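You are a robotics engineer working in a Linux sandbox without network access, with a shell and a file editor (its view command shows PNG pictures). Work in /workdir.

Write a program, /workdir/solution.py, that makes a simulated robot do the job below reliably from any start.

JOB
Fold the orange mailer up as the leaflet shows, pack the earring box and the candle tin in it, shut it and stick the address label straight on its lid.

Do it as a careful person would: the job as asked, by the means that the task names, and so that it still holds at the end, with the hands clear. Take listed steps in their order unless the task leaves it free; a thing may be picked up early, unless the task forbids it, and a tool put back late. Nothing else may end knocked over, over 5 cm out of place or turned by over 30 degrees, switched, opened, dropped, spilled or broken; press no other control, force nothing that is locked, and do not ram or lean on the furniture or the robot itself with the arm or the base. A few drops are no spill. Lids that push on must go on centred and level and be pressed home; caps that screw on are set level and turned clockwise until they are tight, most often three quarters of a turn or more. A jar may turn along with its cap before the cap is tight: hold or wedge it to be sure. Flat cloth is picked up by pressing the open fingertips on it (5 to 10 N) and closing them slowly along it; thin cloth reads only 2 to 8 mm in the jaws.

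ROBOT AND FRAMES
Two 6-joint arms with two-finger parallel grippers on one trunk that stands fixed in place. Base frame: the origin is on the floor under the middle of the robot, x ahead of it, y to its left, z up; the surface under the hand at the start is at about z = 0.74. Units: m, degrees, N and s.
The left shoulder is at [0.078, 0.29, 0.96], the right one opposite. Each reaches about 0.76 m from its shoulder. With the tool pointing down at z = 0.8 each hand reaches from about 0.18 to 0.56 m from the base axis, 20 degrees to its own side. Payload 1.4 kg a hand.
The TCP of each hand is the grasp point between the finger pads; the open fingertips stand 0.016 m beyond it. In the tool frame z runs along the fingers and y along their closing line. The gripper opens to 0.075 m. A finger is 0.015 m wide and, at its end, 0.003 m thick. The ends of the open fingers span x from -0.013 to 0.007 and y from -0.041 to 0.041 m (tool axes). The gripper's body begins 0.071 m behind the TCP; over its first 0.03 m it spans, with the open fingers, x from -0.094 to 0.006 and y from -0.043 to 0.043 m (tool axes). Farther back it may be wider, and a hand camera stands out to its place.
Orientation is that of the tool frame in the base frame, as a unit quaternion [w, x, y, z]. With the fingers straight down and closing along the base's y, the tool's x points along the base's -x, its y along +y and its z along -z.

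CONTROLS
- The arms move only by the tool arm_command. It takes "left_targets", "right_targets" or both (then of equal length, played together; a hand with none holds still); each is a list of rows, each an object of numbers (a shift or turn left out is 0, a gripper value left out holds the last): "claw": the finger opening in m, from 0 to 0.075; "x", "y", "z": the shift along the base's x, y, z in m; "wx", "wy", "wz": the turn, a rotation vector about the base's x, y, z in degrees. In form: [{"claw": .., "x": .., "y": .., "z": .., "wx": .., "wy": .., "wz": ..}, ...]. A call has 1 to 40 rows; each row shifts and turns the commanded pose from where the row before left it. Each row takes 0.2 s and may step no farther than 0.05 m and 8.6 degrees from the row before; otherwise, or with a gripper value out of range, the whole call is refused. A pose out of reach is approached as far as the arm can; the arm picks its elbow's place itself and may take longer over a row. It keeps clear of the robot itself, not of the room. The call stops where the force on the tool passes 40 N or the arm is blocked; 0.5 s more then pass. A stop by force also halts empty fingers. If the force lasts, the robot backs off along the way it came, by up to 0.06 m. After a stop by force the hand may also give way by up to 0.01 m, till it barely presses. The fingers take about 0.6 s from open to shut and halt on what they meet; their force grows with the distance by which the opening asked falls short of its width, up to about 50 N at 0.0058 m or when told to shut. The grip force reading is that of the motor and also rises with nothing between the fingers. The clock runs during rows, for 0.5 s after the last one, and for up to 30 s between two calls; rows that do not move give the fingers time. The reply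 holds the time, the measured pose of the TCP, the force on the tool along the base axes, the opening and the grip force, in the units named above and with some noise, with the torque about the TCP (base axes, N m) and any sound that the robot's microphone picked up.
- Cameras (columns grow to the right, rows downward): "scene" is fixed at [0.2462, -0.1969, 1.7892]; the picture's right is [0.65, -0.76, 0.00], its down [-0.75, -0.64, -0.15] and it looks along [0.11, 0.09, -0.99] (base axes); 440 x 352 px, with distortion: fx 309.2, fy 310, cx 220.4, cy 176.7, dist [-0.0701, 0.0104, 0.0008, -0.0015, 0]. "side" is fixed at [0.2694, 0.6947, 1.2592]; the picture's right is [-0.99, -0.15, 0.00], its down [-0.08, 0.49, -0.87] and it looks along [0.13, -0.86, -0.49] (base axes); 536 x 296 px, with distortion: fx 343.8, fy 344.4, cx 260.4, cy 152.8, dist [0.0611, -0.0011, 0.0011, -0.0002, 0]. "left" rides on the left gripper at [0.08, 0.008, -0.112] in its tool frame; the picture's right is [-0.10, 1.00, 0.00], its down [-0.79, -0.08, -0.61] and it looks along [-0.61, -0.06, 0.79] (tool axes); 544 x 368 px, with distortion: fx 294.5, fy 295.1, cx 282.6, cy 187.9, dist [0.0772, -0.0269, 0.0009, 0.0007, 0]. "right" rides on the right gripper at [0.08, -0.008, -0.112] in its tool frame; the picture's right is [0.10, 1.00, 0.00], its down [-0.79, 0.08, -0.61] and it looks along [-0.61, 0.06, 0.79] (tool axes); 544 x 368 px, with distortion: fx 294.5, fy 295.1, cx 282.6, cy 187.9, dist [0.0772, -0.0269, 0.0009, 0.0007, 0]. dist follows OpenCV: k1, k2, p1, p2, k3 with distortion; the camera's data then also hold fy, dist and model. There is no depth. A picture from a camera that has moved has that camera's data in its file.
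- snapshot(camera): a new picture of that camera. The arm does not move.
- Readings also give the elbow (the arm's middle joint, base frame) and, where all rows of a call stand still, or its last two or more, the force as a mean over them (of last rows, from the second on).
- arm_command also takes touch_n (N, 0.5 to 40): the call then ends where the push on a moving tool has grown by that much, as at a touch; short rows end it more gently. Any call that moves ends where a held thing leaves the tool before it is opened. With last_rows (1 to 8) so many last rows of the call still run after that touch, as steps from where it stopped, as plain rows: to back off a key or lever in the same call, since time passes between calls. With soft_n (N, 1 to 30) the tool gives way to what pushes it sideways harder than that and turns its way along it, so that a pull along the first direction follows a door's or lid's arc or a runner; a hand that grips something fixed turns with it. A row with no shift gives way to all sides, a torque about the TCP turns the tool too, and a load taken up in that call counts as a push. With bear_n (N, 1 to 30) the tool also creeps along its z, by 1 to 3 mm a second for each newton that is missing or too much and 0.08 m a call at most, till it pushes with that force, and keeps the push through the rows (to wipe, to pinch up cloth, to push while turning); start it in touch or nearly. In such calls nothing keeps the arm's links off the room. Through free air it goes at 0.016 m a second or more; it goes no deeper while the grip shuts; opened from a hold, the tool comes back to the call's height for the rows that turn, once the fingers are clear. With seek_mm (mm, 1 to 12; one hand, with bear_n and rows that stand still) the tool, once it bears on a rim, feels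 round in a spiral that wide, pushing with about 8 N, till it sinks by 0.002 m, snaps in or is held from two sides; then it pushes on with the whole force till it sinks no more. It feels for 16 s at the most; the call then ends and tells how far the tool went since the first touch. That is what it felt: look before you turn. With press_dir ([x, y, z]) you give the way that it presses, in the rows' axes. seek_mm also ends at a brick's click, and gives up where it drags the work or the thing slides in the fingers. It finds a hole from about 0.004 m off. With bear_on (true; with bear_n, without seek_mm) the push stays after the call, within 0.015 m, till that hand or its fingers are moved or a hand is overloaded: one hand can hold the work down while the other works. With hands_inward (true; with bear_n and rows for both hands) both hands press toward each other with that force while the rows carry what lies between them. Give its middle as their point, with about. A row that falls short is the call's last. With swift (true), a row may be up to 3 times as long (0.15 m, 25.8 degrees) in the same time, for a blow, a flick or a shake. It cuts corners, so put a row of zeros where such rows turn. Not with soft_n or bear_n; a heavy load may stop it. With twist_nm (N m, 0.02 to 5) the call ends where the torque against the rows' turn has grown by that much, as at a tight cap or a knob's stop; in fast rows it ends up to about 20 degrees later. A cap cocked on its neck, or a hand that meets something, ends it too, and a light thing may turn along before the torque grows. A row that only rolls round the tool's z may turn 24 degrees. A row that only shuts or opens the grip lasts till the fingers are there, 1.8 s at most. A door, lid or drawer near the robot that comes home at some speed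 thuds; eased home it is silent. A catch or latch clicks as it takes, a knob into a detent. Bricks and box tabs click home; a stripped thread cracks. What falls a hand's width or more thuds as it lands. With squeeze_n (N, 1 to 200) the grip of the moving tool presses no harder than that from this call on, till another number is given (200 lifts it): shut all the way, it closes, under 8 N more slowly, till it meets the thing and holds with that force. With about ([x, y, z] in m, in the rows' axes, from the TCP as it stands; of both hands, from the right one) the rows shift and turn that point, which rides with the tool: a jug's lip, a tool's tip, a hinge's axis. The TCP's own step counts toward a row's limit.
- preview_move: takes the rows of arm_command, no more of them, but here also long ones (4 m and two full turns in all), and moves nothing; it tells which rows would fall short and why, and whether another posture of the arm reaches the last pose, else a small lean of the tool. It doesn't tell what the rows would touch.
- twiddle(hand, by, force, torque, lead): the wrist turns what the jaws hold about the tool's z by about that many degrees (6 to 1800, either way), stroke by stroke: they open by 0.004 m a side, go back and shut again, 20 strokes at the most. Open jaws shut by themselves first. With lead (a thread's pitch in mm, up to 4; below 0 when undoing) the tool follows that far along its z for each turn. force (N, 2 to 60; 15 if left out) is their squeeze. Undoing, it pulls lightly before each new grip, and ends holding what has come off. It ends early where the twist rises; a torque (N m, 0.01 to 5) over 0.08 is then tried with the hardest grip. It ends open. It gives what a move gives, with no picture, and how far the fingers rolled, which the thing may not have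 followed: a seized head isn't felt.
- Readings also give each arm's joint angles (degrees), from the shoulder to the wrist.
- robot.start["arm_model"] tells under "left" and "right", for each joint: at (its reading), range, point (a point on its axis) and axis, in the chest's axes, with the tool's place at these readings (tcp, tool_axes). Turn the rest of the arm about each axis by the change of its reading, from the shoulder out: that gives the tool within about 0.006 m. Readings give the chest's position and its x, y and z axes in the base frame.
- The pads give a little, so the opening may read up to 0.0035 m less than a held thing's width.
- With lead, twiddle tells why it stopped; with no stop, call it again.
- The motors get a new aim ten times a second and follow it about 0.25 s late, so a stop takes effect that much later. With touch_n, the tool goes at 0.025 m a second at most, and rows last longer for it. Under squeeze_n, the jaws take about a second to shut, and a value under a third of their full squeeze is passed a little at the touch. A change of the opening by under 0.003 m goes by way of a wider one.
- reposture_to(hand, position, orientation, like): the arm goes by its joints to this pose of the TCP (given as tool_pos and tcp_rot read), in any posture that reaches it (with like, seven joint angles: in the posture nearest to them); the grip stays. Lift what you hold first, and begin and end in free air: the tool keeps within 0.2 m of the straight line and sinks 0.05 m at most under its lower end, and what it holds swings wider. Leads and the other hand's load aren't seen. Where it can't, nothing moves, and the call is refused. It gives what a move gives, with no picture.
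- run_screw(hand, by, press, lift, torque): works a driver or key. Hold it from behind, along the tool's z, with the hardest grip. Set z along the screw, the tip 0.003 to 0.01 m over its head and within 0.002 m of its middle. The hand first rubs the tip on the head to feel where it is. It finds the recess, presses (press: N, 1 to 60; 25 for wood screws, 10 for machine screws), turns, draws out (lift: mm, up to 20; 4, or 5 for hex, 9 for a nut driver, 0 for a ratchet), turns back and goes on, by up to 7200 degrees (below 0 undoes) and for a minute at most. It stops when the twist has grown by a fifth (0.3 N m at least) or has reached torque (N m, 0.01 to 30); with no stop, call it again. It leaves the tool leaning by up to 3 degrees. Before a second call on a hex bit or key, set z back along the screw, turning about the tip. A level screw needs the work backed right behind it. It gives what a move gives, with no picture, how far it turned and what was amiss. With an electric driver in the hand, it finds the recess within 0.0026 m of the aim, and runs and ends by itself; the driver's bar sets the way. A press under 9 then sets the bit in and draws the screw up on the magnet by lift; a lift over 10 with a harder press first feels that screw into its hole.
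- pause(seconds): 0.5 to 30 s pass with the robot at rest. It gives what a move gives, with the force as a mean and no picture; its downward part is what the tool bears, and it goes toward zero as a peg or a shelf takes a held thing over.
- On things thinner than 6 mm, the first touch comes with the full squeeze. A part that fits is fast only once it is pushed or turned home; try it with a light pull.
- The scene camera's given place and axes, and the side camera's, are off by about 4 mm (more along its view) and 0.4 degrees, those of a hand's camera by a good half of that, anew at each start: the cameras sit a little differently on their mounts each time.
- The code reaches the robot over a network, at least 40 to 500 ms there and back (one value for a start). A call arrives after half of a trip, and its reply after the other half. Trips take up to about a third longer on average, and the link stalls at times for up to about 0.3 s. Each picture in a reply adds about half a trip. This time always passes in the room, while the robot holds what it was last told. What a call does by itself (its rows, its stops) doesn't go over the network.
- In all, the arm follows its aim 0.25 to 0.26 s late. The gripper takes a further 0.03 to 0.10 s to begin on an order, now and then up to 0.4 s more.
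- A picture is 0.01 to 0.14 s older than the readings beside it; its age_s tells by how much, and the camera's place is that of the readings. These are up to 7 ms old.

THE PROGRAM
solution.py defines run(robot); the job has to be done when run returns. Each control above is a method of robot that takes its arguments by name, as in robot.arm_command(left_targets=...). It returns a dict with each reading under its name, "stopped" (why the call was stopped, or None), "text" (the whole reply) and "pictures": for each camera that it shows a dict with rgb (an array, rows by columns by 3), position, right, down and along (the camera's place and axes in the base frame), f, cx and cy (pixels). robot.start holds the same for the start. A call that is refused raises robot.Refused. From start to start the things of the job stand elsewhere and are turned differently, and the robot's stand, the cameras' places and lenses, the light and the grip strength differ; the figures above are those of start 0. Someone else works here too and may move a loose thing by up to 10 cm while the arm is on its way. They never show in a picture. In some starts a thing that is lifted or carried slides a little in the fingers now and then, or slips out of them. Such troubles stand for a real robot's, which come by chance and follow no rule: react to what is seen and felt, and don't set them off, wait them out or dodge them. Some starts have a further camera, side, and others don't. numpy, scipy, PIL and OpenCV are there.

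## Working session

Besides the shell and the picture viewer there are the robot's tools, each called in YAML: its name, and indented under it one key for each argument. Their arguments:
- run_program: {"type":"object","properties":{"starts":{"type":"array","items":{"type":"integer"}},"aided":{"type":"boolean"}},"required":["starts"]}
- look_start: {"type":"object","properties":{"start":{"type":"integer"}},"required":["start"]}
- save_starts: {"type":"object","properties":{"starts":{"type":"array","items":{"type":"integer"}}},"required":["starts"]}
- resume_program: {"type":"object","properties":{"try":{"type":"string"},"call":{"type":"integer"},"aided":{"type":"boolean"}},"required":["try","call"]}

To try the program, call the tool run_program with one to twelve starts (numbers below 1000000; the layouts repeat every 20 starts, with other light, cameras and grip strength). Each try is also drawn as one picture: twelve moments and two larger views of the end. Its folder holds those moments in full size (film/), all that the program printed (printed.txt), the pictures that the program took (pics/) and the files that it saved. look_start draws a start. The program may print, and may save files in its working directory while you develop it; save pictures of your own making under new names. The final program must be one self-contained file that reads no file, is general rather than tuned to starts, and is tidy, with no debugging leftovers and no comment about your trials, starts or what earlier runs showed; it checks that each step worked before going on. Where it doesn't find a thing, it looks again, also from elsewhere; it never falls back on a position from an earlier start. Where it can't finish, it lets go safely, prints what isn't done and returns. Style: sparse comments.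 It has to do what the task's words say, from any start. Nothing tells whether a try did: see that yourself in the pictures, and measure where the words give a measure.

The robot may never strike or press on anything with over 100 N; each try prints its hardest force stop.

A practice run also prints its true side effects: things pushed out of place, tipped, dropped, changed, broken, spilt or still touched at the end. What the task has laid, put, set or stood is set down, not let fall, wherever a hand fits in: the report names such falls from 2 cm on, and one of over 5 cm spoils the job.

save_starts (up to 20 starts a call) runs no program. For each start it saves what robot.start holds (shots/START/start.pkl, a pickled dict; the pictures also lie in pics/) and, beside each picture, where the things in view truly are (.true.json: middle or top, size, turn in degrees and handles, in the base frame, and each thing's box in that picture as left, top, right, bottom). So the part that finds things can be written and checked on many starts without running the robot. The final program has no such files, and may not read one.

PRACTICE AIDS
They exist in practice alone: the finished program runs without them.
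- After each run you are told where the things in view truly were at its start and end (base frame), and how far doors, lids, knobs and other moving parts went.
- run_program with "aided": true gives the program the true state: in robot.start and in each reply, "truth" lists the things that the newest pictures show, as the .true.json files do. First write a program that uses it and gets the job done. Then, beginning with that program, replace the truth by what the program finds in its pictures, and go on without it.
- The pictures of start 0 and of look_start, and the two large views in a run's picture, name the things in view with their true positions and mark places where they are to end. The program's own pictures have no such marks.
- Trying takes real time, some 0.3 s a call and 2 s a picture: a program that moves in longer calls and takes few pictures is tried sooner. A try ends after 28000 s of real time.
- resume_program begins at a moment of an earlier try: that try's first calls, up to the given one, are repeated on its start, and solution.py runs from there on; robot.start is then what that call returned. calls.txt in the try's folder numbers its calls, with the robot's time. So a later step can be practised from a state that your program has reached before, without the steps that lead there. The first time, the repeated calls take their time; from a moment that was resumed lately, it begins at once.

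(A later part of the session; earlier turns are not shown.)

```bash
cd /workdir; cat src/vision.py
```

```text
from card import *

# ---------------------------------------------------------------- pictures


class View:
    """A picture, the camera's place and axes (right, down, along), and how far these may be off."""

    def __init__(self, picture, p, R, bodies, slack):
        self.p, self.R, self.slack = p, R, np.repeat(slack, 3)
        self.f = np.array([picture['f'], picture.get('fy', picture['f'])])
        self.c = np.array([picture['cx'], picture['cy']])
        self.dist = np.asarray(picture.get('dist', np.zeros(5)), float)
        self.rgb = picture['rgb'].astype(np.float32)
        soft = cv2.GaussianBlur(self.rgb, (0, 0), 0.6)
        self.orange = (soft[..., 0] - soft[..., 2]) / (soft.sum(2) + 20)
        self.light = np.log(soft[..., 0] + 12)
        self.open = np.ones(self.orange.shape, np.uint8)
        for centres, radii in bodies:
            depth = (centres - p) @ R[:, 2]
            for uv, r, z in zip(self.project(centres), radii, depth):
                if z > r + 5:
                    cv2.circle(self.open, tuple(uv.round().astype(int).tolist()), int(self.f[0] * (r + 3) / z + 2), 0, -1)
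        self.vote = np.clip((self.orange - 0.27) / 0.06, -1, 1)
        self.vote[(self.open == 0) & (self.vote < 0)] = 0

    def project(self, points):
        d = (points - self.p) @ self.R
        xy = d[..., :2] / np.maximum(d[..., 2:], 15)
        x, y = np.clip(xy[..., 0], -1.2, 1.2), np.clip(xy[..., 1], -1.2, 1.2)
        k1, k2, p1, p2, k3 = self.dist
        r2 = np.minimum(x * x + y * y, 1.5)
        skew = np.stack([2 * p1 * x * y + p2 * (r2 + 2 * x * x), p1 * (r2 + 2 * y * y) + 2 * p2 * x * y], -1)
        return (xy * (1 + r2 * (k1 + r2 * (k2 + r2 * k3)))[..., None] + skew) * self.f + self.c

    def at(self, image, uv, outside=np.nan):
        flat = uv.reshape(-1, 2).astype(np.float32)
        return map_coordinates(image, flat.T[::-1], np.float32, order=1, cval=outside).reshape(uv.shape[:-1])

    def cover(self, frames):
        """The pixels that the panels cover."""
        mask = np.zeros(self.orange.shape, np.uint8)
        for name, (R, t) in frames.items():
            corners = SLABS[name] @ R.T + t
            if ((corners - self.p) @ self.R[:, 2]).max() > 15:
                hull = cv2.convexHull((self.project(corners) * 8).astype(np.int32))
                cv2.fillConvexPoly(mask, hull, 1, shift=3)
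        return mask

    def shift(self, step):
        self.p, self.R = self.p + step[:3], turn(step[3:]) @ self.R


# ---------------------------------------------------------------- fitting the mailer to pictures

def _rim():
    """Points along the panels' edges: panel, place, outward direction, and whether the card is cut there."""
    rows = []
    for k, (_, _, _, outline) in enumerate(PANELS.values()):
        for a, b in zip(outline, np.roll(outline, -1, 0)):
            count = int((norm(b - a) - 1) / 4)
            for t in (np.arange(count) + 0.5) / max(count, 1):
                p, out = a + t * (b - a), np.cross(b - a, [0, 0, 1]) / norm(b - a)
                rows.append((k, p, out, owner(p + 1.2 * out) < 0))
    return [np.array(column) for column in zip(*rows)]


def _owners():
    chart = np.full((1200, 1200), -1, np.int32)
    for k, (_, _, _, outline) in enumerate(PANELS.values()):
        cv2.fillPoly(chart, [(outline[:, :2] * 2 + 600).round().astype(np.int32)], k)
    return chart


def owner(points):
    """The number of the panel at these places of the flat blank, or -1."""
    ij = np.clip(points * 2 + 600.5, 0, 1199).astype(int)
    return OWNERS[ij[..., 1], ij[..., 0]]


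OWNERS = _owners()
SLABS = {n: np.vstack([p[3] + [0, 0, CARD / 2], p[3] - [0, 0, CARD / 2]]) for n, p in PANELS.items()}
RIM_PANEL, RIM, RIM_OUT, RIM_CUT = _rim()


def tipped(angle):
    """The base's frame when it is tipped up about the back crease."""
    R, crease = rx(-angle), PANELS['back'][1]
    return R, crease - R @ crease


def pose_of(state):
    return np.array([state['x'], state['y'], state['yaw']])


def posed(state, pose):
    return dict(state, x=pose[0], y=pose[1], yaw=pose[2])


def shape(state):
    """The panels' frames in the world. The mailer rests on its base, or with on_back on its back wall."""
    R, t = place(pose_of(state))
    if state.get('on_back'):
        Rb, tb = tipped(state['back'])
        R, t = R @ Rb, t + R @ tb
    return fold(state, R, t)


def rim_of(frames):
    R = np.array([f[0] for f in frames.values()])[RIM_PANEL]
    t = np.array([f[1] for f in frames.values()])[RIM_PANEL]
    return np.einsum('nij,nj->ni', R, RIM) + t, np.einsum('nij,nj->ni', R, RIM_OUT), R[:, :, 2]


def hidden(view, frames, points, panels):
    """Which of these points of these panels lie behind another panel."""
    behind = np.zeros(len(points), bool)
    for k, (R, t) in enumerate(frames.values()):
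        eye, local = (view.p - t) @ R, (points - t) @ R
        share = (CARD / 2 - eye[2]) / (local[:, 2] - eye[2] + 1e-9)
        near = (share > 0) & ((1 - share) * norm(local - eye) > 2) & (panels != k)
        behind |= near & (owner(eye + share[:, None] * (local - eye)) == k)
    return behind


def edges(view, frames, reach):
    """Seeks the mailer's outline and its dark cut edges within reach (mm) of where the model has them.

    Returns the rim points found, their places, the picture's normals there and the distance along these in pixels,
    which of them are outline, and which rim points were sought.
    """
    mid, out, face = rim_of(frames)
    ray = mid - view.p
    depth = ray @ view.R[:, 2]
    scale = view.f[0] / np.maximum(depth, 15)
    face = face * -np.sign((out * ray).sum(1) * (face * ray).sum(1))[:, None]
    corner = mid + face * CARD / 2
    uv = view.project(corner)
    along = view.project(corner + np.cross(out, face)) - uv
    length = norm(along) + 1e-9
    along /= length[:, None]
    normal = along[:, ::-1] * [1, -1]
    normal *= np.sign(((view.project(corner + out + face) - uv) * normal).sum(1))[:, None]
    band = ((uv - view.project(mid)) * normal).sum(1)
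    cover = view.cover(frames)
    usable = (depth > 60) & (length > 0.3 * scale) & (view.at(view.open, uv, 0) > 0.9)
    outline = usable & (view.at(cover, uv + 2.2 * normal) + view.at(cover, uv + 5 * normal) < 0.3)
    line = usable & ~outline & RIM_CUT & ((out * ray).sum(1) < 0) & (band > 0.6)
    line[line] = ~hidden(view, frames, mid[line], RIM_PANEL[line])
    sought = np.flatnonzero(outline | line)
    if not len(sought):
        return sought, mid[sought], normal[sought], depth[sought], outline[sought], sought
    outline, normal, along, band = outline[sought], normal[sought], along[sought], band[sought]
    points = np.where(outline[:, None], corner[sought], mid[sought])
    far = np.clip(reach * scale[sought], 2.5, 45)
    s = np.arange(-np.ceil(far.max()) - 1, np.ceil(far.max()) + 1.1, 0.5)
    track = view.project(points)[:, None] + normal[:, None] * s[:, None]
    score = np.zeros(track.shape[:2], np.float32)
    o, n = track[outline], normal[outline, None]
    inner, outer = view.at(view.orange, o - 1.2 * n), view.at(view.orange, o + 1.2 * n)
    score[outline] = (inner - outer) / 0.09 * (inner > 0.24) * (outer < 0.3) * (view.at(view.open, o + 2 * n, 0) > 0.9)
    o, wide = track[~outline], (normal * (band[:, None] + 1.8))[~outline, None]
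    step = (along * np.maximum(band, 0.8)[:, None])[~outline, None]
    dark = sum(view.at(view.light, o + k * step) for k in (-2, -1, 0, 1, 2)) / 5
    sides = np.minimum(view.at(view.light, o - wide), view.at(view.light, o + wide))
    score[~outline] = (sides - dark) / 0.12 * (view.at(view.open, o, 0) > 0.9)
    score = np.nan_to_num(score)
    pull = np.minimum(score, 1.5 + 0.3 * score) * (1 - 0.4 * (s / far[:, None]) ** 2) * (np.abs(s) <= far[:, None])
    best = np.clip(pull.argmax(1), 2, len(s) - 3)
    rows = np.arange(len(best))
    peak = np.maximum(score[rows[:, None], best[:, None] + np.arange(-2, 3)] - 0.5 * score[rows, best, None], 0)
    miss = s[best] + 0.5 * peak @ np.arange(-2, 3) / (peak.sum(1) + 1e-9)
    # against the table the blue channel places the outline without the bias of a colour ratio
    around = np.arange(-2, 2.1, 0.5)
    blue = np.diff(view.at(view.rgb[..., 2], view.project(points)[:, None] + normal[:, None] * (miss[:, None] + around)[..., None]))
    blue = np.maximum(np.nan_to_num(blue), 0)
    miss += np.where(outline & (blue.sum(1) > 30), blue ** 2 @ (around[1:] - 0.25) / ((blue ** 2).sum(1) + 1e-9), 0)
    found = pull[rows, best] > 0.9
    return sought[found], points[found], normal[found], miss[found], outline[found], sought


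def fit(views, state, slack, reaches=(10, 6, 4, 2.5, 2), prior=None):
    """Adjusts the state's entries named in slack, and the cameras, to the edges. Returns the state and the evidence."""
    state, prior, names = dict(state), prior or state, list(slack)
    count = len(names)
    stiff = 1 / np.concatenate([[slack[n] for n in names]] + [np.r_[v.slack, 0.4] for v in views]) ** 2
    total = np.r_[[state[n] - prior[n] for n in names], np.zeros(7 * len(views))]
    for reach in reaches:
        frames = shape(state)
        mid = rim_of(frames)[0]
        motion = np.array([(rim_of(shape({**state, n: state[n] + 0.01}))[0] - mid) * 100 for n in names]).reshape(count, len(mid), 3)
        blocks, misses, pixels, seen, asked = [], [], [], [], []
        for k, view in enumerate(views):
            which, points, normal, miss, outline, sought = edges(view, frames, reach)
            d = (points - view.p) @ view.R
            g = np.c_[normal, -(normal * d[:, :2]).sum(1) / d[:, 2]] * view.f[0] / d[:, 2:] @ view.R.T
            J = np.zeros((len(which), len(total)))
            J[:, :count] = np.einsum('kni,ni->nk', motion[:, which], g)
            J[:, count + 7 * k:count + 7 * k + 7] = np.c_[-g, -np.radians(np.cross(points - view.p, g)), outline]
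            blocks.append(J)
            misses.append(miss - outline * total[count + 7 * k + 6])
            pixels.append(view.f[0] / d[:, 2])
            seen.append(which)
            asked.append(sought)
        J, miss, pixels = np.vstack(blocks), np.concatenate(misses), np.concatenate(pixels)
        noise = np.hypot(0.4, 0.5 * pixels)
        step = np.zeros(len(total))
        for share in (0.6, 0.4, 0.25, 0.25):
            rest = miss - J @ step
            trust = 1 / (1 + (rest / np.maximum(1.2 * noise, share * reach * pixels)) ** 2) ** 2 / (2.5 * noise) ** 2
            information = J.T * trust @ J
            step = np.linalg.solve(information + np.diag(stiff), J.T * trust @ miss - stiff * total)
        total += step
        for n, change in zip(names, step):
            state[n] += change
        for k, view in enumerate(views):
            view.shift(step[count + 7 * k:count + 7 * k + 6])
    good = np.concatenate(seen)[np.abs(miss - J @ step) < 2.5 * noise]
    spread = np.sqrt(np.diag(np.linalg.inv(information + np.diag(stiff))))
    tally = lambda which: dict(zip(NAMES, np.bincount(RIM_PANEL[which], minlength=len(NAMES))))
    return state, dict(found=tally(good), sought=tally(np.concatenate(asked)), spread=dict(zip(names, spread)),
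                       information=information, total=total)


def match(views, state):
    """How well the mailer in this state covers the orange of the pictures, in square mm."""
    frames = shape(state)
    middle = frames['base'][1] + [0, 0, 40]
    return sum((norm(middle - v.p) / v.f[0]) ** 2 * v.vote[v.cover(frames) > 0].sum() for v in views)


# ---------------------------------------------------------------- calibration

ERROR_MEAN = np.array([0] * 10 + [-0.8, 0, -0.5, -0.5, 1.8, 0, 0, 0])
ERROR_SPREAD = np.array([0.3, 0.35, 0.2, 2.6, 1.8, 2.2, 10, 4, 2, 0.12, 0.6, 0.4, 0.8, 0.8, 2.3, 0.13, 0.15, 0.12])


def camera_of(picture):
    u, _, v = np.linalg.svd(np.c_[picture['right'], picture['down'], picture['along']])
    return 1000 * np.array(picture['position']) - TABLE, u @ v


def joints_of(arm, picture):
    """The arm's readings when it took this picture."""
    p, R = camera_of(picture)
    R = R @ arm.lens[1].T
    return solve(p - R @ arm.lens[0], R, arm.sg)[0]


def calibrate(arms, sights, pose):
    """Finds the arms' errors from camera poses fitted to the blank at this pose. Returns its better pose and the misfit."""
    def misfit(x):
        for arm, error in zip(arms, x[3:].reshape(2, -1)):
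            arm.correct(ERROR_MEAN + error * ERROR_SPREAD)
        R, t = place(pose + x[:3] * [9, 9, 0.5])
        R = R @ rz(-pose[2])
        rest = [x]
        for arm, q, drag, view, weight in sights:
            p, Rc = arm.camera(q, drag)
            rest.append(weight @ np.r_[p - R @ (view.p - place(pose)[1]) - t, unturn(Rc @ (R @ view.R).T)])
        return np.concatenate(rest)

    start = np.concatenate([np.zeros(3)] + [(a.error - ERROR_MEAN) / ERROR_SPREAD for a in arms])
    x = least_squares(misfit, start, loss='soft_l1', f_scale=2.5, ftol=1e-3, max_nfev=12).x
    return pose + x[:3] * [9, 9, 0.5], np.sqrt(np.mean(misfit(x)[len(x):] ** 2))


def weight_of(evidence):
    """The weight of a fitted camera pose, allowing for the arm's play."""
    doubt = np.linalg.inv(evidence['information'] + np.diag([1e-4] * 6 + [6]))[:6, :6]
    return np.linalg.cholesky(np.linalg.inv(0.5 * doubt + np.diag([0.35] * 3 + [0.06] * 3) ** 2)).T


# ---------------------------------------------------------------- the table and the things on it

CELL = 3.0
GRID = np.stack(np.meshgrid(np.arange(60, 1000, CELL), np.arange(-750, 750, CELL), [0], indexing='ij'), -1)[:, :, 0]
BOX, TIN, LABEL = 'earring box', 'candle tin', 'address label'
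GOODS = (BOX, TIN)
GOODS_HEIGHT, LABEL_HEIGHT = 17, 75
PRINTER = np.array([0, 45, 0]), np.array([120, 140])


def disc(radius):
    return cv2.getStructuringElement(cv2.MORPH_ELLIPSE, (2 * int(radius) + 1,) * 2)


def ring(low, high):
    r = norm(GRID[:25, :25] - GRID[12, 12])
    kernel = ((r >= low) & (r <= high)).astype(np.float32)
    return kernel / kernel.sum()


def block(x, y, *heights):
    return np.array([(i * x / 2, j * y / 2, z) for z in heights for i, j in ((-1, -1), (1, -1), (1, 1), (-1, 1))])


def within(p, x, y):
    return (np.abs(p[..., 0]) <= x / 2) & (np.abs(p[..., 1]) <= y / 2)


def scan(view, cue, z, pattern, size, yaws, allowed=True):
    """The pose at which the cue, seen from above at height z, best follows the pattern (+1 high, -1 low)."""
    half = int(size / CELL)
    top = np.pad(view.at(cue, view.project(GRID + [0, 0, z]), 0), half)
    local = GRID[:2 * half + 1, :2 * half + 1] - GRID[half, half]
    best = -np.inf, None
    for yaw in yaws:
        kernel = pattern(local @ rz(yaw)).astype(np.float32)
        kernel /= np.where(kernel > 0, (kernel > 0).sum(), (kernel < 0).sum())
        score = np.where(allowed, cv2.matchTemplate(top, kernel, cv2.TM_CCORR), -9)
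        i, j = np.unravel_index(score.argmax(), score.shape)
        best = max(best, (score[i, j], (*GRID[i, j, :2], yaw)))
    return np.array(best[1]), best[0]


def hug(view, cue, corners, pose, plane=(EYE, np.zeros(3))):
    """Shifts and turns a convex thing until the cue drops most across its outline. Returns the pose and that drop."""
    def drop(pose, depth):
        R, t = place(pose)
        points = (corners @ R.T + t) @ plane[0].T + plane[1]
        hull = cv2.convexHull(view.project(points).astype(np.float32))[:, 0]
        side = np.roll(hull, -1, 0) - hull
        length = norm(side) + 1e-6
        out = side[:, ::-1] * [1, -1] / length[:, None] * max(0.8, depth * view.f[0] / norm(points[0] - view.p))
        rim = hull + side * np.linspace(0.08, 0.92, 9)[:, None, None]
        step = np.tanh(view.at(cue, rim - out) - view.at(cue, rim + out)) * view.at(view.open, rim, 0)
        return np.nan_to_num(step).mean(0) @ length / length.sum()

    for depth, step in ((4, 3), (2, 1.2), (1, 0.5), (0.7, 0.2)):
        for _ in range(12):
            tries = pose + step * np.r_[np.zeros((1, 3)), EYE, -EYE] * [1, 1, 1.5]
            scores = [drop(p, depth) for p in tries]
            if max(scores) < scores[0] + 1e-5:
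                break
            pose = tries[np.argmax(scores)]
    return pose, drop(pose, 2)


def find_mailer(view, state, yaws):
    """The state moved to where the picture shows the mailer's silhouette, or None."""
    R, t = place(pose_of(state))
    local = GRID[:201, :201] - GRID[100, 100]
    chart = hidden(view, shape(state), local.reshape(-1, 3) @ R.T + t - [0, 0, 2], -1).reshape(201, 201).astype(np.uint8)
    chart = 2.0 * chart - cv2.dilate(chart, disc(4))
    pattern = lambda p: chart[tuple(np.clip(p[..., :2] / CELL + 100.5, 0, 200).astype(int).transpose(2, 0, 1))]
    pose, score = scan(view, view.vote, 0, pattern, 285, yaws)
    return posed(state, pose) if score > 0.5 else None


def find(view, name, allowed=True, height=0):
    """Pose of a thing that stands at this height and how sure that is (over 1 for a clear sight), or None."""
    r, g, b = cv2.GaussianBlur(view.rgb, (0, 0), 0.6).transpose(2, 0, 1)
    z = LABEL_HEIGHT if name == LABEL else height + GOODS_HEIGHT
    allowed = allowed & (cv2.erode(view.at(view.open, view.project(GRID + [0, 0, z]), 0), disc(4)) > 0.5)
    white = np.percentile(r[view.open > 0], 85)
    if name == BOX:
        cue = cv2.morphologyEx(np.clip((b - g) / (r + g + b + 20) / 0.1, 0, 1.5), cv2.MORPH_CLOSE, disc(1))
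        pose, score = scan(view, cue * view.open, z - 3, lambda p: 2.0 * within(p, 56, 40) - within(p, 80, 64), 52,
                           range(0, 180, 15), allowed)
        pose, drop = hug(view, cue, block(56, 40, height, z), pose)
        sure = min(score / 0.7, drop / 0.55)
    elif name == TIN:
        mean = lambda cue, low, high: cv2.filter2D(view.at(cue, view.project(GRID + [0, 0, z]), np.median(cue)), -1,
                                                   ring(low, high))
        red = (r - b) / white
        # a bright orange picture on a dark disc with a paler rim
        score = np.min([(mean(red, 0, 10) - mean(red, 17, 22)) / 0.16, (mean(view.light, 0, 10) - mean(view.light, 17, 21)) / 0.3,
                        (mean(view.light, 27, 33) - mean(view.light, 17, 21)) / 0.3], 0) * allowed
        pose = GRID[np.unravel_index(score.argmax(), score.shape)]
        pose, drop = hug(view, -view.light / 0.35, np.c_[polar(22.3, np.arange(0, 360, 20)).T, np.full(18, z)], pose)
        sure = min(score.max(), drop / 0.3)
    else:
        cue = np.tanh((view.light - np.log(0.62 * white + 12)) / 0.25) * view.open
        pose, score = scan(view, cue, z, lambda p: 1.0 * within(p - [0, 10, 0], 54, 54) - (
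            within(p - [0, 30, 0], 88, 84) & ~within(p, 62, 82)), 90, range(-180, 180, 8), allowed)
        pose, drop = hug(view, view.light / 0.5, block(56, 76, z), pose)
        sure = min(score / 1.3, drop / 0.5)
    return (pose, sure) if sure > 0.6 else None


def bare_table(view, card):
    """The cells of the grid that the picture shows, and those of them that are bare table or under the card."""
    uv = view.project(GRID)
    tone = cv2.GaussianBlur(np.log(view.rgb + 20), (0, 0), 0.7)
    slope = np.hypot(*[cv2.Sobel(tone, -1, dx, 1 - dx) / 8 for dx in (0, 1)]).max(2)
    light, tint = view.at(view.rgb.sum(2), uv, 0), view.at(view.orange, uv, 1)
    seen = cv2.erode(view.at(view.open, uv, 0), disc(2)) > 0.9
    plain = seen & (view.at(slope, uv, 1) < 0.045)
    middle = plain & ~card & within(GRID - [470, 0, 0], 240, 800)
    if middle.sum() < 300:
        return card, card
    bright, glare = np.percentile(light[middle], 75), view.at(view.rgb[..., 0], uv, 0) > 247
    middle &= light > 0.7 * bright
    usual = np.median(tint[middle & ~glare if (middle & ~glare).sum() > 200 else middle])
    plain &= (light > 0.33 * bright) & ((np.abs(tint - usual) < 0.055) | glare & (tint < usual))
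    _, parts, sizes, _ = cv2.connectedComponentsWithStats((~plain).astype(np.uint8))
    return seen, plain | (sizes[parts, cv2.CC_STAT_AREA] < 25) | card


class Room:
    """What stands still: the table's front and right edges, low things on it, and boards that lean back."""

    def __init__(self, fixed, others, state, things):
        x, y = GRID[:, 0, 0], GRID[0, :, 1]
        local = lambda pose: (GRID - place(pose)[1]) @ rz(pose[2])
        card = cv2.dilate((owner(local(pose_of(state))) >= 0).astype(np.uint8), disc(5)) > 0
        seen, bare = np.zeros((2, *card.shape), bool)
        for views in (fixed, others):
            unknown = ~seen
            for view in views:
                shown, free = bare_table(view, card)
                seen, bare = seen | shown, bare | free & unknown
        bare[x < 170] = False
        for name in set(GOODS) & set(things):
            bare |= norm(local(things[name])) < 48
        parts = cv2.connectedComponents(cv2.morphologyEx(bare.astype(np.uint8), cv2.MORPH_OPEN, disc(4)), connectivity=4)[1]
        self.bare = cv2.dilate((parts == np.bincount(parts[parts > 0]).argmax()).astype(np.uint8), disc(1)) > 0
        self.front, self.right = self.edge(self.bare[:, np.abs(y) < 420], x), self.edge(self.bare[x < 800].T, y)
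        taken = seen & ~self.bare & (GRID[..., 0] > self.front + 30) & (GRID[..., 1] > self.right + 30)
        taken &= (GRID[..., 0] < 840) & (GRID[..., 1] < 640)
        low, tall = np.zeros((2, *card.shape), np.uint8)
        if LABEL in things:
            printer = local(things[LABEL]) - PRINTER[0]
            taken &= ~within(printer, *(PRINTER[1] + 90))
            low[within(printer, *PRINTER[1])] = 1
        for outline in cv2.findContours(taken.astype(np.uint8), cv2.RETR_EXTERNAL, cv2.CHAIN_APPROX_SIMPLE)[0]:
            hull = cv2.convexHull(outline)
            if cv2.contourArea(hull) * CELL ** 2 > 2500:
                kind = tall if x[outline[:, 0, 1].max()] > 830 else low
                cv2.drawContours(kind, [hull if np.ptp(hull[:, 0], axis=0).max() * CELL < 520 else outline], 0, 1, -1)
        tall = cv2.dilate(tall, np.ones((1, 25), np.uint8))
        tall[x > 830] = 1
        away = lambda mask: np.minimum(cv2.distanceTransform(mask, cv2.DIST_L2, 5) * CELL, 999)
        self.low, self.tall = away(1 - low), away(1 - tall) - away(tall)

    @staticmethod
    def edge(bare, places):
        """Where most columns first show table."""
        first = places[bare.argmax(0)[bare.any(0)]]
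        return np.median(first[np.abs(first - max(first, key=lambda v: (np.abs(first - v) < 7).sum())) < 7])

    def gaps(self, centres, radii=0):
        """The distance of each sphere from the things on the table and from the wall beside it."""
        i, j = np.clip(((centres[:, :2] - GRID[0, 0, :2]) / CELL + 0.5).astype(int), 0, np.array(GRID.shape[:2]) - 1).T
        z = centres[:, 2]
        return np.minimum(np.minimum(np.hypot(self.low[i, j], np.maximum(z - 80, 0)), (self.tall[i, j] + 0.45 * z) / 1.1),
                          centres[:, 1] - self.right + 10) - radii
```

```bash
cd /workdir; cat dev/old/stages.py; cat dev/old/lab3.py; cat dev/old/d6.py | head -40
```

```text
from lab3 import *
H=tilt(-90,28,0); HOLD=(-50,-51.5,17)
def config(x,pitch,z=17):
    global H,HOLD
    H=tilt(-90,pitch,0); HOLD=(x,-51.5,z)
def pinch_front(L,s,**k):
    """the other hand takes the front wall"""
    f=L.ang('front wall'); y=-51.5-36/np.tan(np.radians(f))
    z=HOLD[2]-1; goes(L,s,other=((HOLD[0]-(85-z)*H[0,2]*0.85,y,85),H,46,0),**k)
    both(L,s,other=[((HOLD[0],y+2,z+14),N,N,N,N,100),((HOLD[0],y+4,z),N,N,N,N,60)],settle=True)
    both(L,s,other=[((HOLD[0],-52.5,z),N,0)],hold=3,tag='pinch')
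def slide(L,s,cx,cy,yaw):
    c0=L.o[:2].copy(); y0=np.degrees(np.arctan2(L.M[1,0],L.M[0,0])); P=[]; h='left' if s>0 else 'right'
    for t in (0.25,0.5,0.75,1):
        L.setup(*(c0+t*(np.array([cx,cy])-c0)),y0+t*(yaw-y0)); P.append(L.way(h,mir([((HOLD[0],-52.5,17.5),H,0,0,N,100)],s)[0]))
    L.move({h:P})
def press(L,s,F=14): both(L,s,other=[(HOLD,H,0,0,(0,0,-F),60)])
def ears(L,s):
    def back(e,F):
        x,y=polar(35,-e)+polar(7,90-e); k=(-15,45,90,125,155)
        R=lean(np.interp(e,k,(0,-20,-40,-55,-60)),np.interp(e,k,(42,42,35,30,25)),np.interp(e,k,(0,-15,-20,-25,-30)))
        return ((80+x,51.5+y,12),R,2,0,(*polar(F,-90-e),0),80)
    def front(e,F):
        x,y=polar(35,e)+polar(7,e-90)
        return ((80+x,-51.5+y,12),lean(-60,30,np.interp(e,(0,90,155),(-15,-5,0))),2,0,(*polar(F,90+e),0),80)
    goes(L,s,work=((150,80,30),lean(0,42,0),2,0))
    both(L,s,work=[((135,74,14),N,N,N,N,100),back(-15,0)],settle='right' if s>0 else 'left')
    for es in ((10,45),(70,90),(110,125),(140,155)): both(L,s,work=[back(e,3.2) for e in es],tag=es[-1])
    L.pause(3)
    both(L,s,work=[back(120,0),back(80,0),back(55,0),((140,0,35),N,N,N,N,150),((155,-75,35),lean(-60,30,-15)),((125,-75,14),),front(-15,0)],tag='rest')
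    for es in ((10,45),(70,90),(110,125),(140,155)): both(L,s,work=[front(e,3.2) for e in es],tag=es[-1])
    L.pause(3)
    both(L,s,work=[front(120,0),front(80,0),front(55,0),((145,-15,35),N,N,N,N,150)],tag='rest')
def lid_up(L,s):
    R=tilt(0,0,40)
    both(L,s,work=[((160,20,60),R,2,0,N,150),((160,120,90),),((108,118,90),N,N,N,N,100),((108,75,100),),((108,56,100),N,N,N,(0,-1,0),60)],tag='lid')
    L.pause(2)
    both(L,s,work=[((108,80,100),N,N,N,N,60),((165,80,95),N,N,N,N,150)],tag='off')
def roll(L,s,y=-5):
    U=tilt(0,0,24); B=tilt(0,30,15)
    goes(L,s,work=((216,-30,30),U,2,1))
    both(L,s,other=[(HOLD,H,0,0,N,100),((HOLD[0],-51.5,44),N,0,N,N,60)],work=[((216,-30,12),N,2,1,N,60),((216,-30,3),U)],tag='raised')
    both(L,s,work=[((204,-30,2),N,N,N,(-3,0,0),50)],tag='under')
    def chord(f,Ln,Fa,Ft,R=U,v=50):
        x,z=polar(Ln,f); fx,fz=polar(-Fa,f)+polar(Ft,f+90)
        return ((83.2+x,-30,z-12),R,2,1,(fx,0,fz),v)
    both(L,s,other=[(HOLD,N,0,N,N,60),(N,N,0,N,(0,0,-14),60)],work=[chord(10,120,4,1),chord(14,119,4.5,1.5)],tag='down')
    def push(a,b,F,claw,r=40,R=B,y=y):
        p,n=flap_pt(a,b/2,b/2,r,y,3); return (p,R,claw,1,n*F,60)
    both(L,s,work=[chord(25,118,4,2),chord(38,117,3,2.4)],tag='38')
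    both(L,s,work=[push(50,20,2.5,2,R=tilt(0,15,22),y=-20),push(70,20,2.5,20)],tag='70')
    both(L,s,work=[push(80,22,3,40),push(90,26,3.5,56)],tag='90')
    both(L,s,work=[push(90,65,4,56)],tag='90,65')
    both(L,s,work=[push(90,95,4,56)],tag='90,95')
    both(L,s,work=[push(90,115,3,56,42)],tag='90,115')
    both(L,s,work=[((43,y,30),tilt(0,30,10),50,1,(0,0,-3),50)],tag='down')
    for c,z in ((38,24),(26,22),(16,22),(7,22)):
        both(L,s,work=[((81-c/2,y,z),tilt(0,30,c/6),c,0,(-1,0,-c/12),50)],hold=1,tag='sq%d'%c)
U=tilt(0,0,24); B=tilt(0,30,15)
def chord(f,Ln,Fa,Ft,R=U,v=50,dz=-12):
    x,z=polar(Ln,f); fx,fz=polar(-Fa,f)+polar(Ft,f+90)
    return ((83.2+x,-30,z+dz),R,2,1,(fx,0,fz),v)
def push(a,b,F,claw,r=40,R=B,y=-5,v=60):
    p,n=flap_pt(a,b/2,b/2,r,y,3); return (p,R,claw,1,n*F,v)
def lift_flap(L,s):
    goes(L,s,work=((216,-30,30),U,2,1))
    both(L,s,other=[(HOLD,H,0,0,N,100),((HOLD[0],-51.5,44),N,0,N,N,60)],work=[((216,-30,12),N,2,1,N,60),((216,-30,3),U)],tag='raised')
    both(L,s,work=[((204,-30,2),N,N,N,(-3,0,0),50)],tag='under')
    both(L,s,other=[(HOLD,N,0,N,N,60),(N,N,0,N,(0,0,-14),60)],work=[chord(10,120,4,1),chord(14,119,4.5,1.5)],tag='down')
    both(L,s,work=[chord(25,118,4,2),chord(38,117,3,2.4)],tag='38')
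    both(L,s,work=[push(50,20,2.5,2,R=tilt(0,15,22),y=-20),push(70,20,2.5,2)],tag='70')
    both(L,s,work=[push(50,10,0,2,R=tilt(0,15,22),v=150),push(25,0,0,2,R=tilt(0,0,30),v=150),((215,-5,50),tilt(0,0,40),N,N,N,150)],tag='off')
def lid_up2(L,s):
    R=tilt(0,0,40)
    both(L,s,work=[((205,90,80),R,2,0,N,150),((160,125,90),),((108,118,90),N,N,N,N,100),((108,75,100),),((108,56,100),N,N,N,(0,-1,0),60)],tag='lid')
    L.pause(2)
    both(L,s,work=[((108,80,100),N,N,N,N,60),((165,85,95),N,N,N,N,150),((215,70,70),),((215,-5,50),)],tag='off')
def roll_over(L,s,y=-5):
    both(L,s,work=[push(25,0,0,2,R=tilt(0,0,30),v=150),push(50,10,1,2,R=tilt(0,15,22),v=100),push(70,20,2.5,20)],tag='70')
    both(L,s,work=[push(80,22,3,40),push(90,26,3.5,56)],tag='90')
    both(L,s,work=[push(90,65,4,56)],tag='90,65')
    both(L,s,work=[push(90,95,4,56)],tag='90,95')
    both(L,s,work=[push(90,115,3,56,42)],tag='90,115')
    both(L,s,work=[((43,y,30),tilt(0,30,10),50,1,(0,0,-3),50)],tag='down')
    both(L,s,work=[((62,y,26),tilt(0,30,6),38,0,(-1,0,-3),50),((68,y,26),tilt(0,30,4),26,0,(-1,0,-2),50)],hold=1,tag='sq26')
    G=tilt(0,30,1)
    both(L,s,work=[((72,y,32),G,16,0,(0,0,-1),30),((78,y,38),G,12,0,N,30)],hold=1,tag='sq12')
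    both(L,s,work=[((79,y,38),G,0,0,N,50)],hold=5,tag='sq',squeeze_n=16)
    for z in (28,20,12): both(L,s,work=[((79,y,z),G,0,0,(0,0,-12),30)],tag='slide')
    both(L,s,work=[((79,y,18),G,0,0,N,30)],squeeze_n=200)
    both(L,s,work=[((79,y,18),G,30)],hold=2,tag='open')
    both(L,s,work=[((80,y-30,90),N,N,N,N,120)],tag='up')
def let_go(L,s):
    both(L,s,other=[(HOLD,H,0,0,N,60),((HOLD[0],-55,HOLD[2]),N,30)],hold=2)
    both(L,s,other=[((HOLD[0]-70*H[0,2],-58,85),N,N,N,N,120)],tag='off')
def seat(L,s):
    R=tilt(-45,0,0)
    both(L,s,work=[((79,0,80),R,4,0,N,120),((79,0,66),N,N,N,N,60)],settle='right' if s>0 else 'left')
    both(L,s,work=[((79,0,60),N,N,N,N,25),(N,N,N,N,(0,0,-12),40)],tag='12')
    both(L,s,work=[(N,N,N,N,(0,0,-22),40)],hold=2,tag='22')
    both(L,s,work=[((79,0,62),N,N,N,N,80),((85,-10,95),N,N,N,N,120)],tag='off')
def pack(L,name,x,az):
    t=L.known[name]; c=L.M.T@(np.array(t['centre'])-L.o)*1000; R=tilt(az,25,0); up=-R[:,2]/-R[2,2]
    c[2]=4; w=70 if 'tin' in name else 64
    L.go(left=(c+70*up,R,w,0)); L.mv(left=[(c+25*up,N,N,N,N,120)],settle=True); L.mv(left=[(c,N,N,N,N,50)],tag='at')
    L.mv(left=[(c,N,0)],hold=5,tag='grip',squeeze_n=20)
    Rp=tilt(0,25,0); op=L.arms['left'].opening*1000 if not L.dry() else 45
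    L.mv(left=[(c+[0,0,100],N,0,N,N,150),((-200,-15,95),Rp),((x,-15,95),),((x,3,70),),((x,4,28),N,N,N,N,120)],settle=True,carrying=True,tag='over')
    L.mv(left=[((x,5,7),N,N,N,(0,0,-2),40)],tag='down'); L.mv(left=[((x,5,7),N,op+7)],hold=3,tag='open')
    L.mv(left=[((x,0,65),N,N,N,N,120),((x,-25,100),)],tag='up',squeeze_n=200); print(L.see('left').get(name))
def pinch_lid(L,s):
    """the other hand takes the lid through its flat wing"""
    A=L.angles(); G=tilt(90,-50,0); d=-G[:,2]; y=51.5+122/np.tan(np.radians(A['back']+A['lid']/2)); p=np.array([-42,y,120])
    goes(L,s,other=(p+95*d,G,40,0)); both(L,s,other=[(p+30*d,N,N,N,N,120),(p,N,N,N,N,60)],settle=True)
    both(L,s,other=[(p,N,0)],hold=3,tag='pinch'); both(L,s,other=[((-42,53,120),N,0,N,N,50)],tag='upright')
    return (-42,53,120),G
def flap(L,s,hold):
    def w(e,F):
        y,z=polar(40,90+e)+polar(6,e); k=(-20,45,90,125,155); f=polar(F,180+e)
        R=lean(np.interp(e,k,(-70,-70,-70,-60,-60)),np.interp(e,k,(60,55,45,45,45)),np.interp(e,k,(5,0,-5,-25,-38)))
        return ((25,53+y,158+z),R,2,0,(0,*f),80),(hold[0],hold[1],0,0,(0,*(-f*[1,0])),80)
    goes(L,s,work=((110,85,240),w(-20,0)[0][1],2,0)); both(L,s,work=[w(-20,0)[0]],settle='right' if s>0 else 'left')
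    for es in ((5,25),(45,70),(90,110),(125,140)):
        P=[w(e,5.5) for e in es]; both(L,s,work=[p[0] for p in P],other=[p[1] for p in P],tag=es[-1])
    L.pause(15); print(L.state())
    P=[w(e,0) for e in (130,100,70)]; both(L,s,work=[p[0] for p in P]+[((120,0,200),N,N,N,N,150)],other=[p[1] for p in P],tag='rest')
def let_lid(L,s,hold):
    both(L,s,other=[(hold[0],hold[1],30)],hold=2); both(L,s,other=[(hold[0]-100*hold[1][:,2],N,N,N,N,120)],tag='off')
def wing(L,s,hold=None):
    y0=51.5+115/np.tan(np.radians(L.ang('back wall')))
    def w(e,F):
        d=np.clip(e+18,0,62); r=np.interp(e,(44,80),(28,40)); off=7.5+(49-r)*np.tan(np.radians(np.clip(d-e,0,18)))
        x,y=polar(r,-e)+polar(off-np.interp(e,(62,120),(0,4)),90-e); R=lean(-d,*polar(55,-d))
        return ((72+x,y0+y-F/5*(not hold)*np.interp(e,(0,45,90,135),(10,8,0,-6)),np.interp(e,(44,80),(104,107))),R,2,0,(*polar(F,-90-e),0),80)
    goes(L,s,work=((140,y0+35,125),lean(0,55,0),2,0))
    both(L,s,work=[w(-22,0)],settle='right' if s>0 else 'left')
    for es in ((0,20),(35,50),(65,80),(95,110),(125,140),(150,160)): both(L,s,work=[w(e,np.interp(e,(60,110),(4.8,3.8))) for e in es],other=hold and [(*hold,0,0,(*polar(np.interp(e,(60,110),(4.8,3.8)),90-e),0),80) for e in es],tag=es[-1])
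    L.pause(10); print(L.state())
    both(L,s,work=[w(130,0),w(100,0),w(70,0),((135,-25,130),N,N,N,N,150)],other=hold and [(*hold,0,0,N,80)],tag='rest')
def close(L,s):
    hinge=np.array([51.5,1.5])+polar(57.8,L.ang('back wall')); R0=tilt(90,30,0)
    def v(th,b,w,F,rho,speed=60):
        y,z=hinge+polar(100-b,90+th)+polar(1.5,th)
        return ((15,y,z),turn((rho,0,0))@R0,w,-1,(0,*F),speed)
    th0=L.ang('back wall')+L.ang('lid')-90
    p=v(th0,10,26,(0,0),0); goes(L,s,work=(np.array(p[0])+[15,8,35],*p[1:4]))
    both(L,s,work=[(np.array(p[0])+[0,5,14],N,N,N,N,80)],settle='right' if s>0 else 'left',tag='over')
    both(L,s,work=[(np.array(p[0])+[0,2,0],N,N,N,(0,0,-2),40),v(th0,16,26,(0,-5),0)],tag='in')
    both(L,s,work=[v(0,20,26,(-3,-9),0)],tag=0)
    for th,F,rho in ((12,(-2,-9),0),(25,(-1,-7),0),(40,(0,-5),10),(52,(0,-4),22),(60,(0,-3.7),30),(68,(0,-3.5),36)):
        both(L,s,work=[v(th,26,26,F,rho)],tag=th)
    both(L,s,work=[v(70,26,50,(0,-4),25)],hold=1,tag='open')
    both(L,s,work=[v(80,26,56,(0,-5),5)],tag=80); both(L,s,work=[v(88,26,56,(0,-6),-10)],tag=88)
    both(L,s,work=[v(91,26,56,(0,-10),-15)],tag=91); L.pause(10); print(L.state())
    both(L,s,work=[v(88,26,56,(0,0),-15),((15,-25,120),N,N,N,N,60)],tag='off')
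def crank(L,s,pt,normal,Rf,F0,chunks,hold=None,react=None,start=None):
    """pt(e): tip place, normal(e): push direction; the force adapts to the lag"""
    h='right' if s>0 else 'left'; a=L.arms[h]; F=F0; m=lambda v:MIR@v if s<0 else v
    for es in chunks:
        both(L,s,work=[(pt(e),Rf(e),2,0,F*normal(e),70) for e in es],other=hold and [(*hold,0,0,react(F*normal(e)),70) for e in es],tag=es[-1])
        e=es[-1]; n=L.M@m(normal(e)); q=a.aim
        c=1000*(Way(*[0*n,np.eye(3),0]).p*0+chain(q+a.give(q,n),a.sg)[0]+chain(q+a.give(q,n),a.sg)[1]@TIP-chain(q,a.sg)[0]-chain(q,a.sg)[1]@TIP)@n
        lag=(L.o+L.M@m(np.array(pt(e)))/1000-a.tip())@n*1000
        load=(F+lag/c); lag+=0.2*c*load
        F=float(np.clip(F+0.7*lag/c,0.7*F0,1.4*F0))
        if not L.dry(): print('     c %.1f lag %.1f load %.1f F %.1f'%(c,lag,load,F))
def flap2(L,s,hold):
    k=(-20,45,90,125,155)
    pt=lambda e:np.r_[25,np.array([53,160])+polar(43,90+e)+polar(5,e)]
    Rf=lambda e:lean(np.interp(e,k,(-70,-70,-70,-60,-60)),np.interp(e,k,(60,55,45,45,45)),np.interp(e,k,(5,0,-5,-25,-38)))
    nf=lambda e:np.r_[0,polar(1,180+e)]
    goes(L,s,work=((110,85,240),Rf(-20),2,0)); both(L,s,work=[(pt(-16),Rf(-16),2,0,N,80)],settle='right' if s>0 else 'left')
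    crank(L,s,pt,nf,Rf,8.5,((0,12),(30,),(48,),(66,),(84,),(102,),(120,),(136,)),hold,lambda f:-f*[0,1,0])
    L.pause(15); print(L.state())
    both(L,s,work=[(pt(e),Rf(e),2,0,N,80) for e in (125,100,70)]+[((120,0,200),N,N,N,N,150)],other=[(*hold,0,0,N,80)],tag='rest')
from core import *
import pickle,glob
np.set_printoptions(suppress=True,linewidth=200)
OFF17={'left':np.array([0.66,-1.55,2.4,-2.63,0.72,1.49]),'right':np.array([-0.94,0.66,0.12,0.72,-0.99,-2.21])}
N=None
TRUE={'front wall':'front','back wall':'back','lid':'lid','tuck flap':'flap',**{a+' '+b:c+d for a,d in(('right','+'),('left','-')) for b,c in(('front ear','front ear'),('back ear','back ear'),('outer wall','outer'),('wall top','top'),('inner wall','inner'),('lid wing','wing'))}}
class Lab(Rig):
    """fingertip places in mm in the mailer's frame"""
    def __init__(s,robot,run=None,n=0):
        Rig.__init__(s,robot); s.n=n; s.log=[]; s.states={}; s.last={}; s.truth={}
        if run:
            s.states={k:v for k,v in pickle.load(open(glob.glob('/workdir/runs/%s_*/states.pkl'%run)[0],'rb')).items() if k<=n}
            s.__dict__.update(pickle.loads(s.states[n]))
            for a in s.arms.values(): a.lost=getattr(a,'lost',False); a.reset=getattr(a,'reset',False)
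    def dry(s): return type(s.robot).__name__=='Mock'
    def keep(s): s.states[s.n]=pickle.dumps({k:v for k,v in s.__dict__.items() if k not in('robot','log','states','n','obstacles')})
    def call(s,control,**a):
        if control!='arm_command': s.keep()
        r=Rig.call(s,control,**a); s.n+=1
        if 'truth' in r: s.truth={t['name']:t for t in r['truth']}
        s.known={**s.truth,**getattr(s,'known',{})} if s.dry() else {**getattr(s,'known',{}),**s.truth}
        s.log.append((control,r,{h:a.q.copy() for h,a in s.arms.items()},{h:a.opening for h,a in s.arms.items()}))
        notes=[l for l in r['text'].split('\n') if not l.startswith(('t:','left_','right_','chest','truth','stops so far','stopped')) and 'joints allow' not in l and l.strip()]
        if control!='snapshot' and (r['stopped'] or notes): print('  !',s.n,r['stopped'],notes)
        return r
    def move(s,*a,**k): s.keep(); return Rig.move(s,*a,**k)
    def save(s): s.keep(); pickle.dump(s.log,open('log.pkl','wb')); pickle.dump(s.states,open('states.pkl','wb'))
    def setup(s,cx,cy,yaw,off=None):
        s.o=np.array([cx,cy,TABLE]); s.M=rz(yaw)
        if off:
            for h in HANDS: s.arms[h].offset=off[h]
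    def way(s,h,w):
        """w=(xyz, R, claw, finger, force, speed); R, claw, finger, speed are sticky"""
        w=list(w)+[None]*6; l=s.last.get(h,[None,None,40,0,None,150])
        for k in (0,1,2,3,5):
            if w[k] is None: w[k]=l[k]
        s.last[h]=w[:6]
        W=Way(s.o+s.M@(np.array(w[0],float)/1000),s.M@w[1],w[2]/1000,w[3],s.M@np.array((0,0,0) if w[4] is None else w[4],float),w[5]/1000)
        q,room=solve(W.p,W.R,SIDE[h])
        if room<2: print('  REACH',h,np.round(w[0]),q.round(),round(room,1))
        return W
    def mv(s,left=None,right=None,tag='',settle=False,**kw):
        paths={h:[s.way(h,w) for w in p] for h,p in (('left',left),('right',right)) if p}
        stop=s.move(paths,**kw)
        if stop and 'touch_n' not in kw: raise Trouble('stopped at call %d: %s'%(s.n,stop))
        if settle: s.settle(*(paths if settle is True else [settle]))
        for h in paths if tag and not s.dry() else ():
            a=s.arms[h]
            print(s.n,tag,h[0],'cmd',np.round(s.last[h][0]).astype(int),'at',(s.M.T@(a.tip(s.last[h][3])-s.o)*1000).round(1),'F',(s.M.T@a.force).round().astype(int),'op',round(a.opening*1000,1),s.state() if h==list(paths)[-1] else '')
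    def angles(s): return {v:s.known['orange mailer '+k]['now'] for k,v in TRUE.items() if 'orange mailer '+k in s.known}
    def obstacles(s):
        I=np.eye(3); B=TRUNK+[(I,np.array([0.433,-0.323,0.778]),np.array([0.075,0.06,0.04])),(I,np.array([0.8,0,0.9]),np.array([0.12,0.4,0.2]))]
        B+=[(I,np.array(s.known[n]['centre']),np.array([0.033,0.033,0.009])) for n in ('earring box','candle tin') if n in s.known]
        return B+panel_boxes(fold({**s.angles(),**getattr(s,'assume',{})},s.M,s.o*1000))
    def go(s,tag='',margin=0.02,**goals):
        s.keep(); s.travel({h:s.way(h,w) for h,w in goals.items()},margin)
    def ang(s,n): return s.known.get('orange mailer '+n,{}).get('now',np.nan)
    def state(s):
        T=s.truth; ab=lambda n:''.join(w[0] if w not in ('lid','wing') else w[:2] for w in n.split()[2:])
        m=T.get('orange mailer'); pos=''
        if m: pos='%s y%+.0f t%s'%((s.M.T@(np.array(m['centre'])-s.o)*1000).round().astype(int),wrap(m['yaw']-np.degrees(np.arctan2(s.M[1,0],s.M[0,0]))),m['tilt'])
        return '| '+pos+' '+' '.join('%s=%.0f'%(ab(n),t['now']) for n,t in sorted(T.items()) if 'now' in t and n.startswith('orange') and abs(t['now'])>0.9)
    def see(s,*cams):
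        T={}
        for c in cams or ('side',): s.call('snapshot',camera=c); T.update(s.truth)
        s.truth=T
        if not s.dry(): print('  ',s.n,'SEE',s.state())
        return T
    def track(s,*cams):
        if s.dry(): return s.see(*cams)
        m=(s.see(*cams) if cams else s.truth)['orange mailer']; s.setup(*m['centre'][:2],m['yaw'])
    def pause(s,t): s.call('pause',seconds=t)
from card import *
def on(panel,ang,pose,pt,R):
    Rp,tp=fold(ang,*pose)[panel]; return Rp@np.array(pt,float)+tp,Rp@R
def tipped(a):
    R=rx(-a); o=np.array([0,51.5,1.5]); return R,o-R@o
FLAT=(np.eye(3),np.zeros(3))
def backframe(L):
    m=L.truth['orange mailer back wall']['centre']; yaw=L.truth['orange mailer']['yaw']
    c=np.array(m[:2])-(rz(yaw)@[0,0.0804,0])[:2]; L.setup(*c,yaw)
def lean(az,lx,ly): return turn((-ly,lx,0))@tilt(az)
MIR=np.diag([-1.,1,1])
def mir(path,s):
    """mirror a right-side path to the left (s=-1)"""
    if s>0: return path
    out=[]
    for w in path:
        w=list(w)+[None]*(6-len(w))
        if w[0] is not None: w[0]=MIR@np.array(w[0],float)
        if w[1] is not None: w[1]=MIR@w[1]@np.diag([1.,-1,1])
        if w[3] is not None: w[3]=-w[3]
        if w[4] is not None: w[4]=MIR@np.array(w[4],float)
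        out.append(w)
    return out
def both(L,s,work=None,other=None,**k):
    w,o=('right','left') if s>0 else ('left','right')
    L.mv(**{h:mir(p,s) for h,p in ((w,work),(o,other)) if p},**k)
def goes(L,s,work=None,other=None,**k):
    w,o=('right','left') if s>0 else ('left','right')
    L.go(**{h:mir([p],s)[0] for h,p in ((o,other),(w,work)) if p},**k)
def flap_pt(a,b1,b2,r,y=0,off=1.5):
    """point on the right inner panel's outer face, r from its crease, and the inward normal"""
    R,t=fold({'outer+':a,'top+':b1,'inner+':b2})['inner+']
    return R@[148+r,y,1.5-off]+t,R[:,2]
from lab3 import *; from tools import truth
def flat(head,dip,cam):
    """tool pointing along heading, dipped, closing in the vertical plane; cam=+1: camera to the left of the heading"""
    z=np.r_[polar(np.cos(np.radians(dip)),head),-np.sin(np.radians(dip))]; x=cam*np.r_[polar(1,head+90),0]
    return np.c_[x,np.cross(z,x),z]
TB=[np.array(v) for v in zip(*TRUNK)]
def ok(tip,R,sg,claw=0.016):
    q,room=solve(tip-R@TIP,R,sg); B=spheres(q,sg,claw)
    return room>4 and gap((B[0][22:],B[1][22:]),TB)>0.005
if __name__=='__main__':
  for s in range(20):
    T=truth(s); l=T.get('address label'); f=T.get('label feeder')
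    if not l: print(s,'no label'); continue
    c=np.array(l['centre']); M=rz(l['yaw']); tip=c+M@[0,-0.026,0]; out=[]
    for rel in (0,-45,-90,45,90):
        best=[next((d for d in range(0,75,5) if ok(tip,flat(l['yaw']+90+rel,d,cam),-1)),99) for cam in (1,-1)]
        out.append('%d:%d/%d'%(rel,*best))
    print(s,c[:2],l['yaw'],' '.join(out),f and (f['size'],(M.T@(np.array(f['centre'])-c)).round(3)))
  for cx in (0.36,0.40,0.44,0.48):
    for cy in (-0.1,0,0.1):
      for yaw in (-90,-60,-30):
        tip=np.array([cx,cy,0.815])+rz(yaw)@[0.01,-0.026,0]
        print((cx,cy,yaw),[next((d for d in range(0,75,5) if ok(tip,flat(yaw+90,d,cam),-1)),99) for cam in (1,-1)],end=' ')
      print()
```

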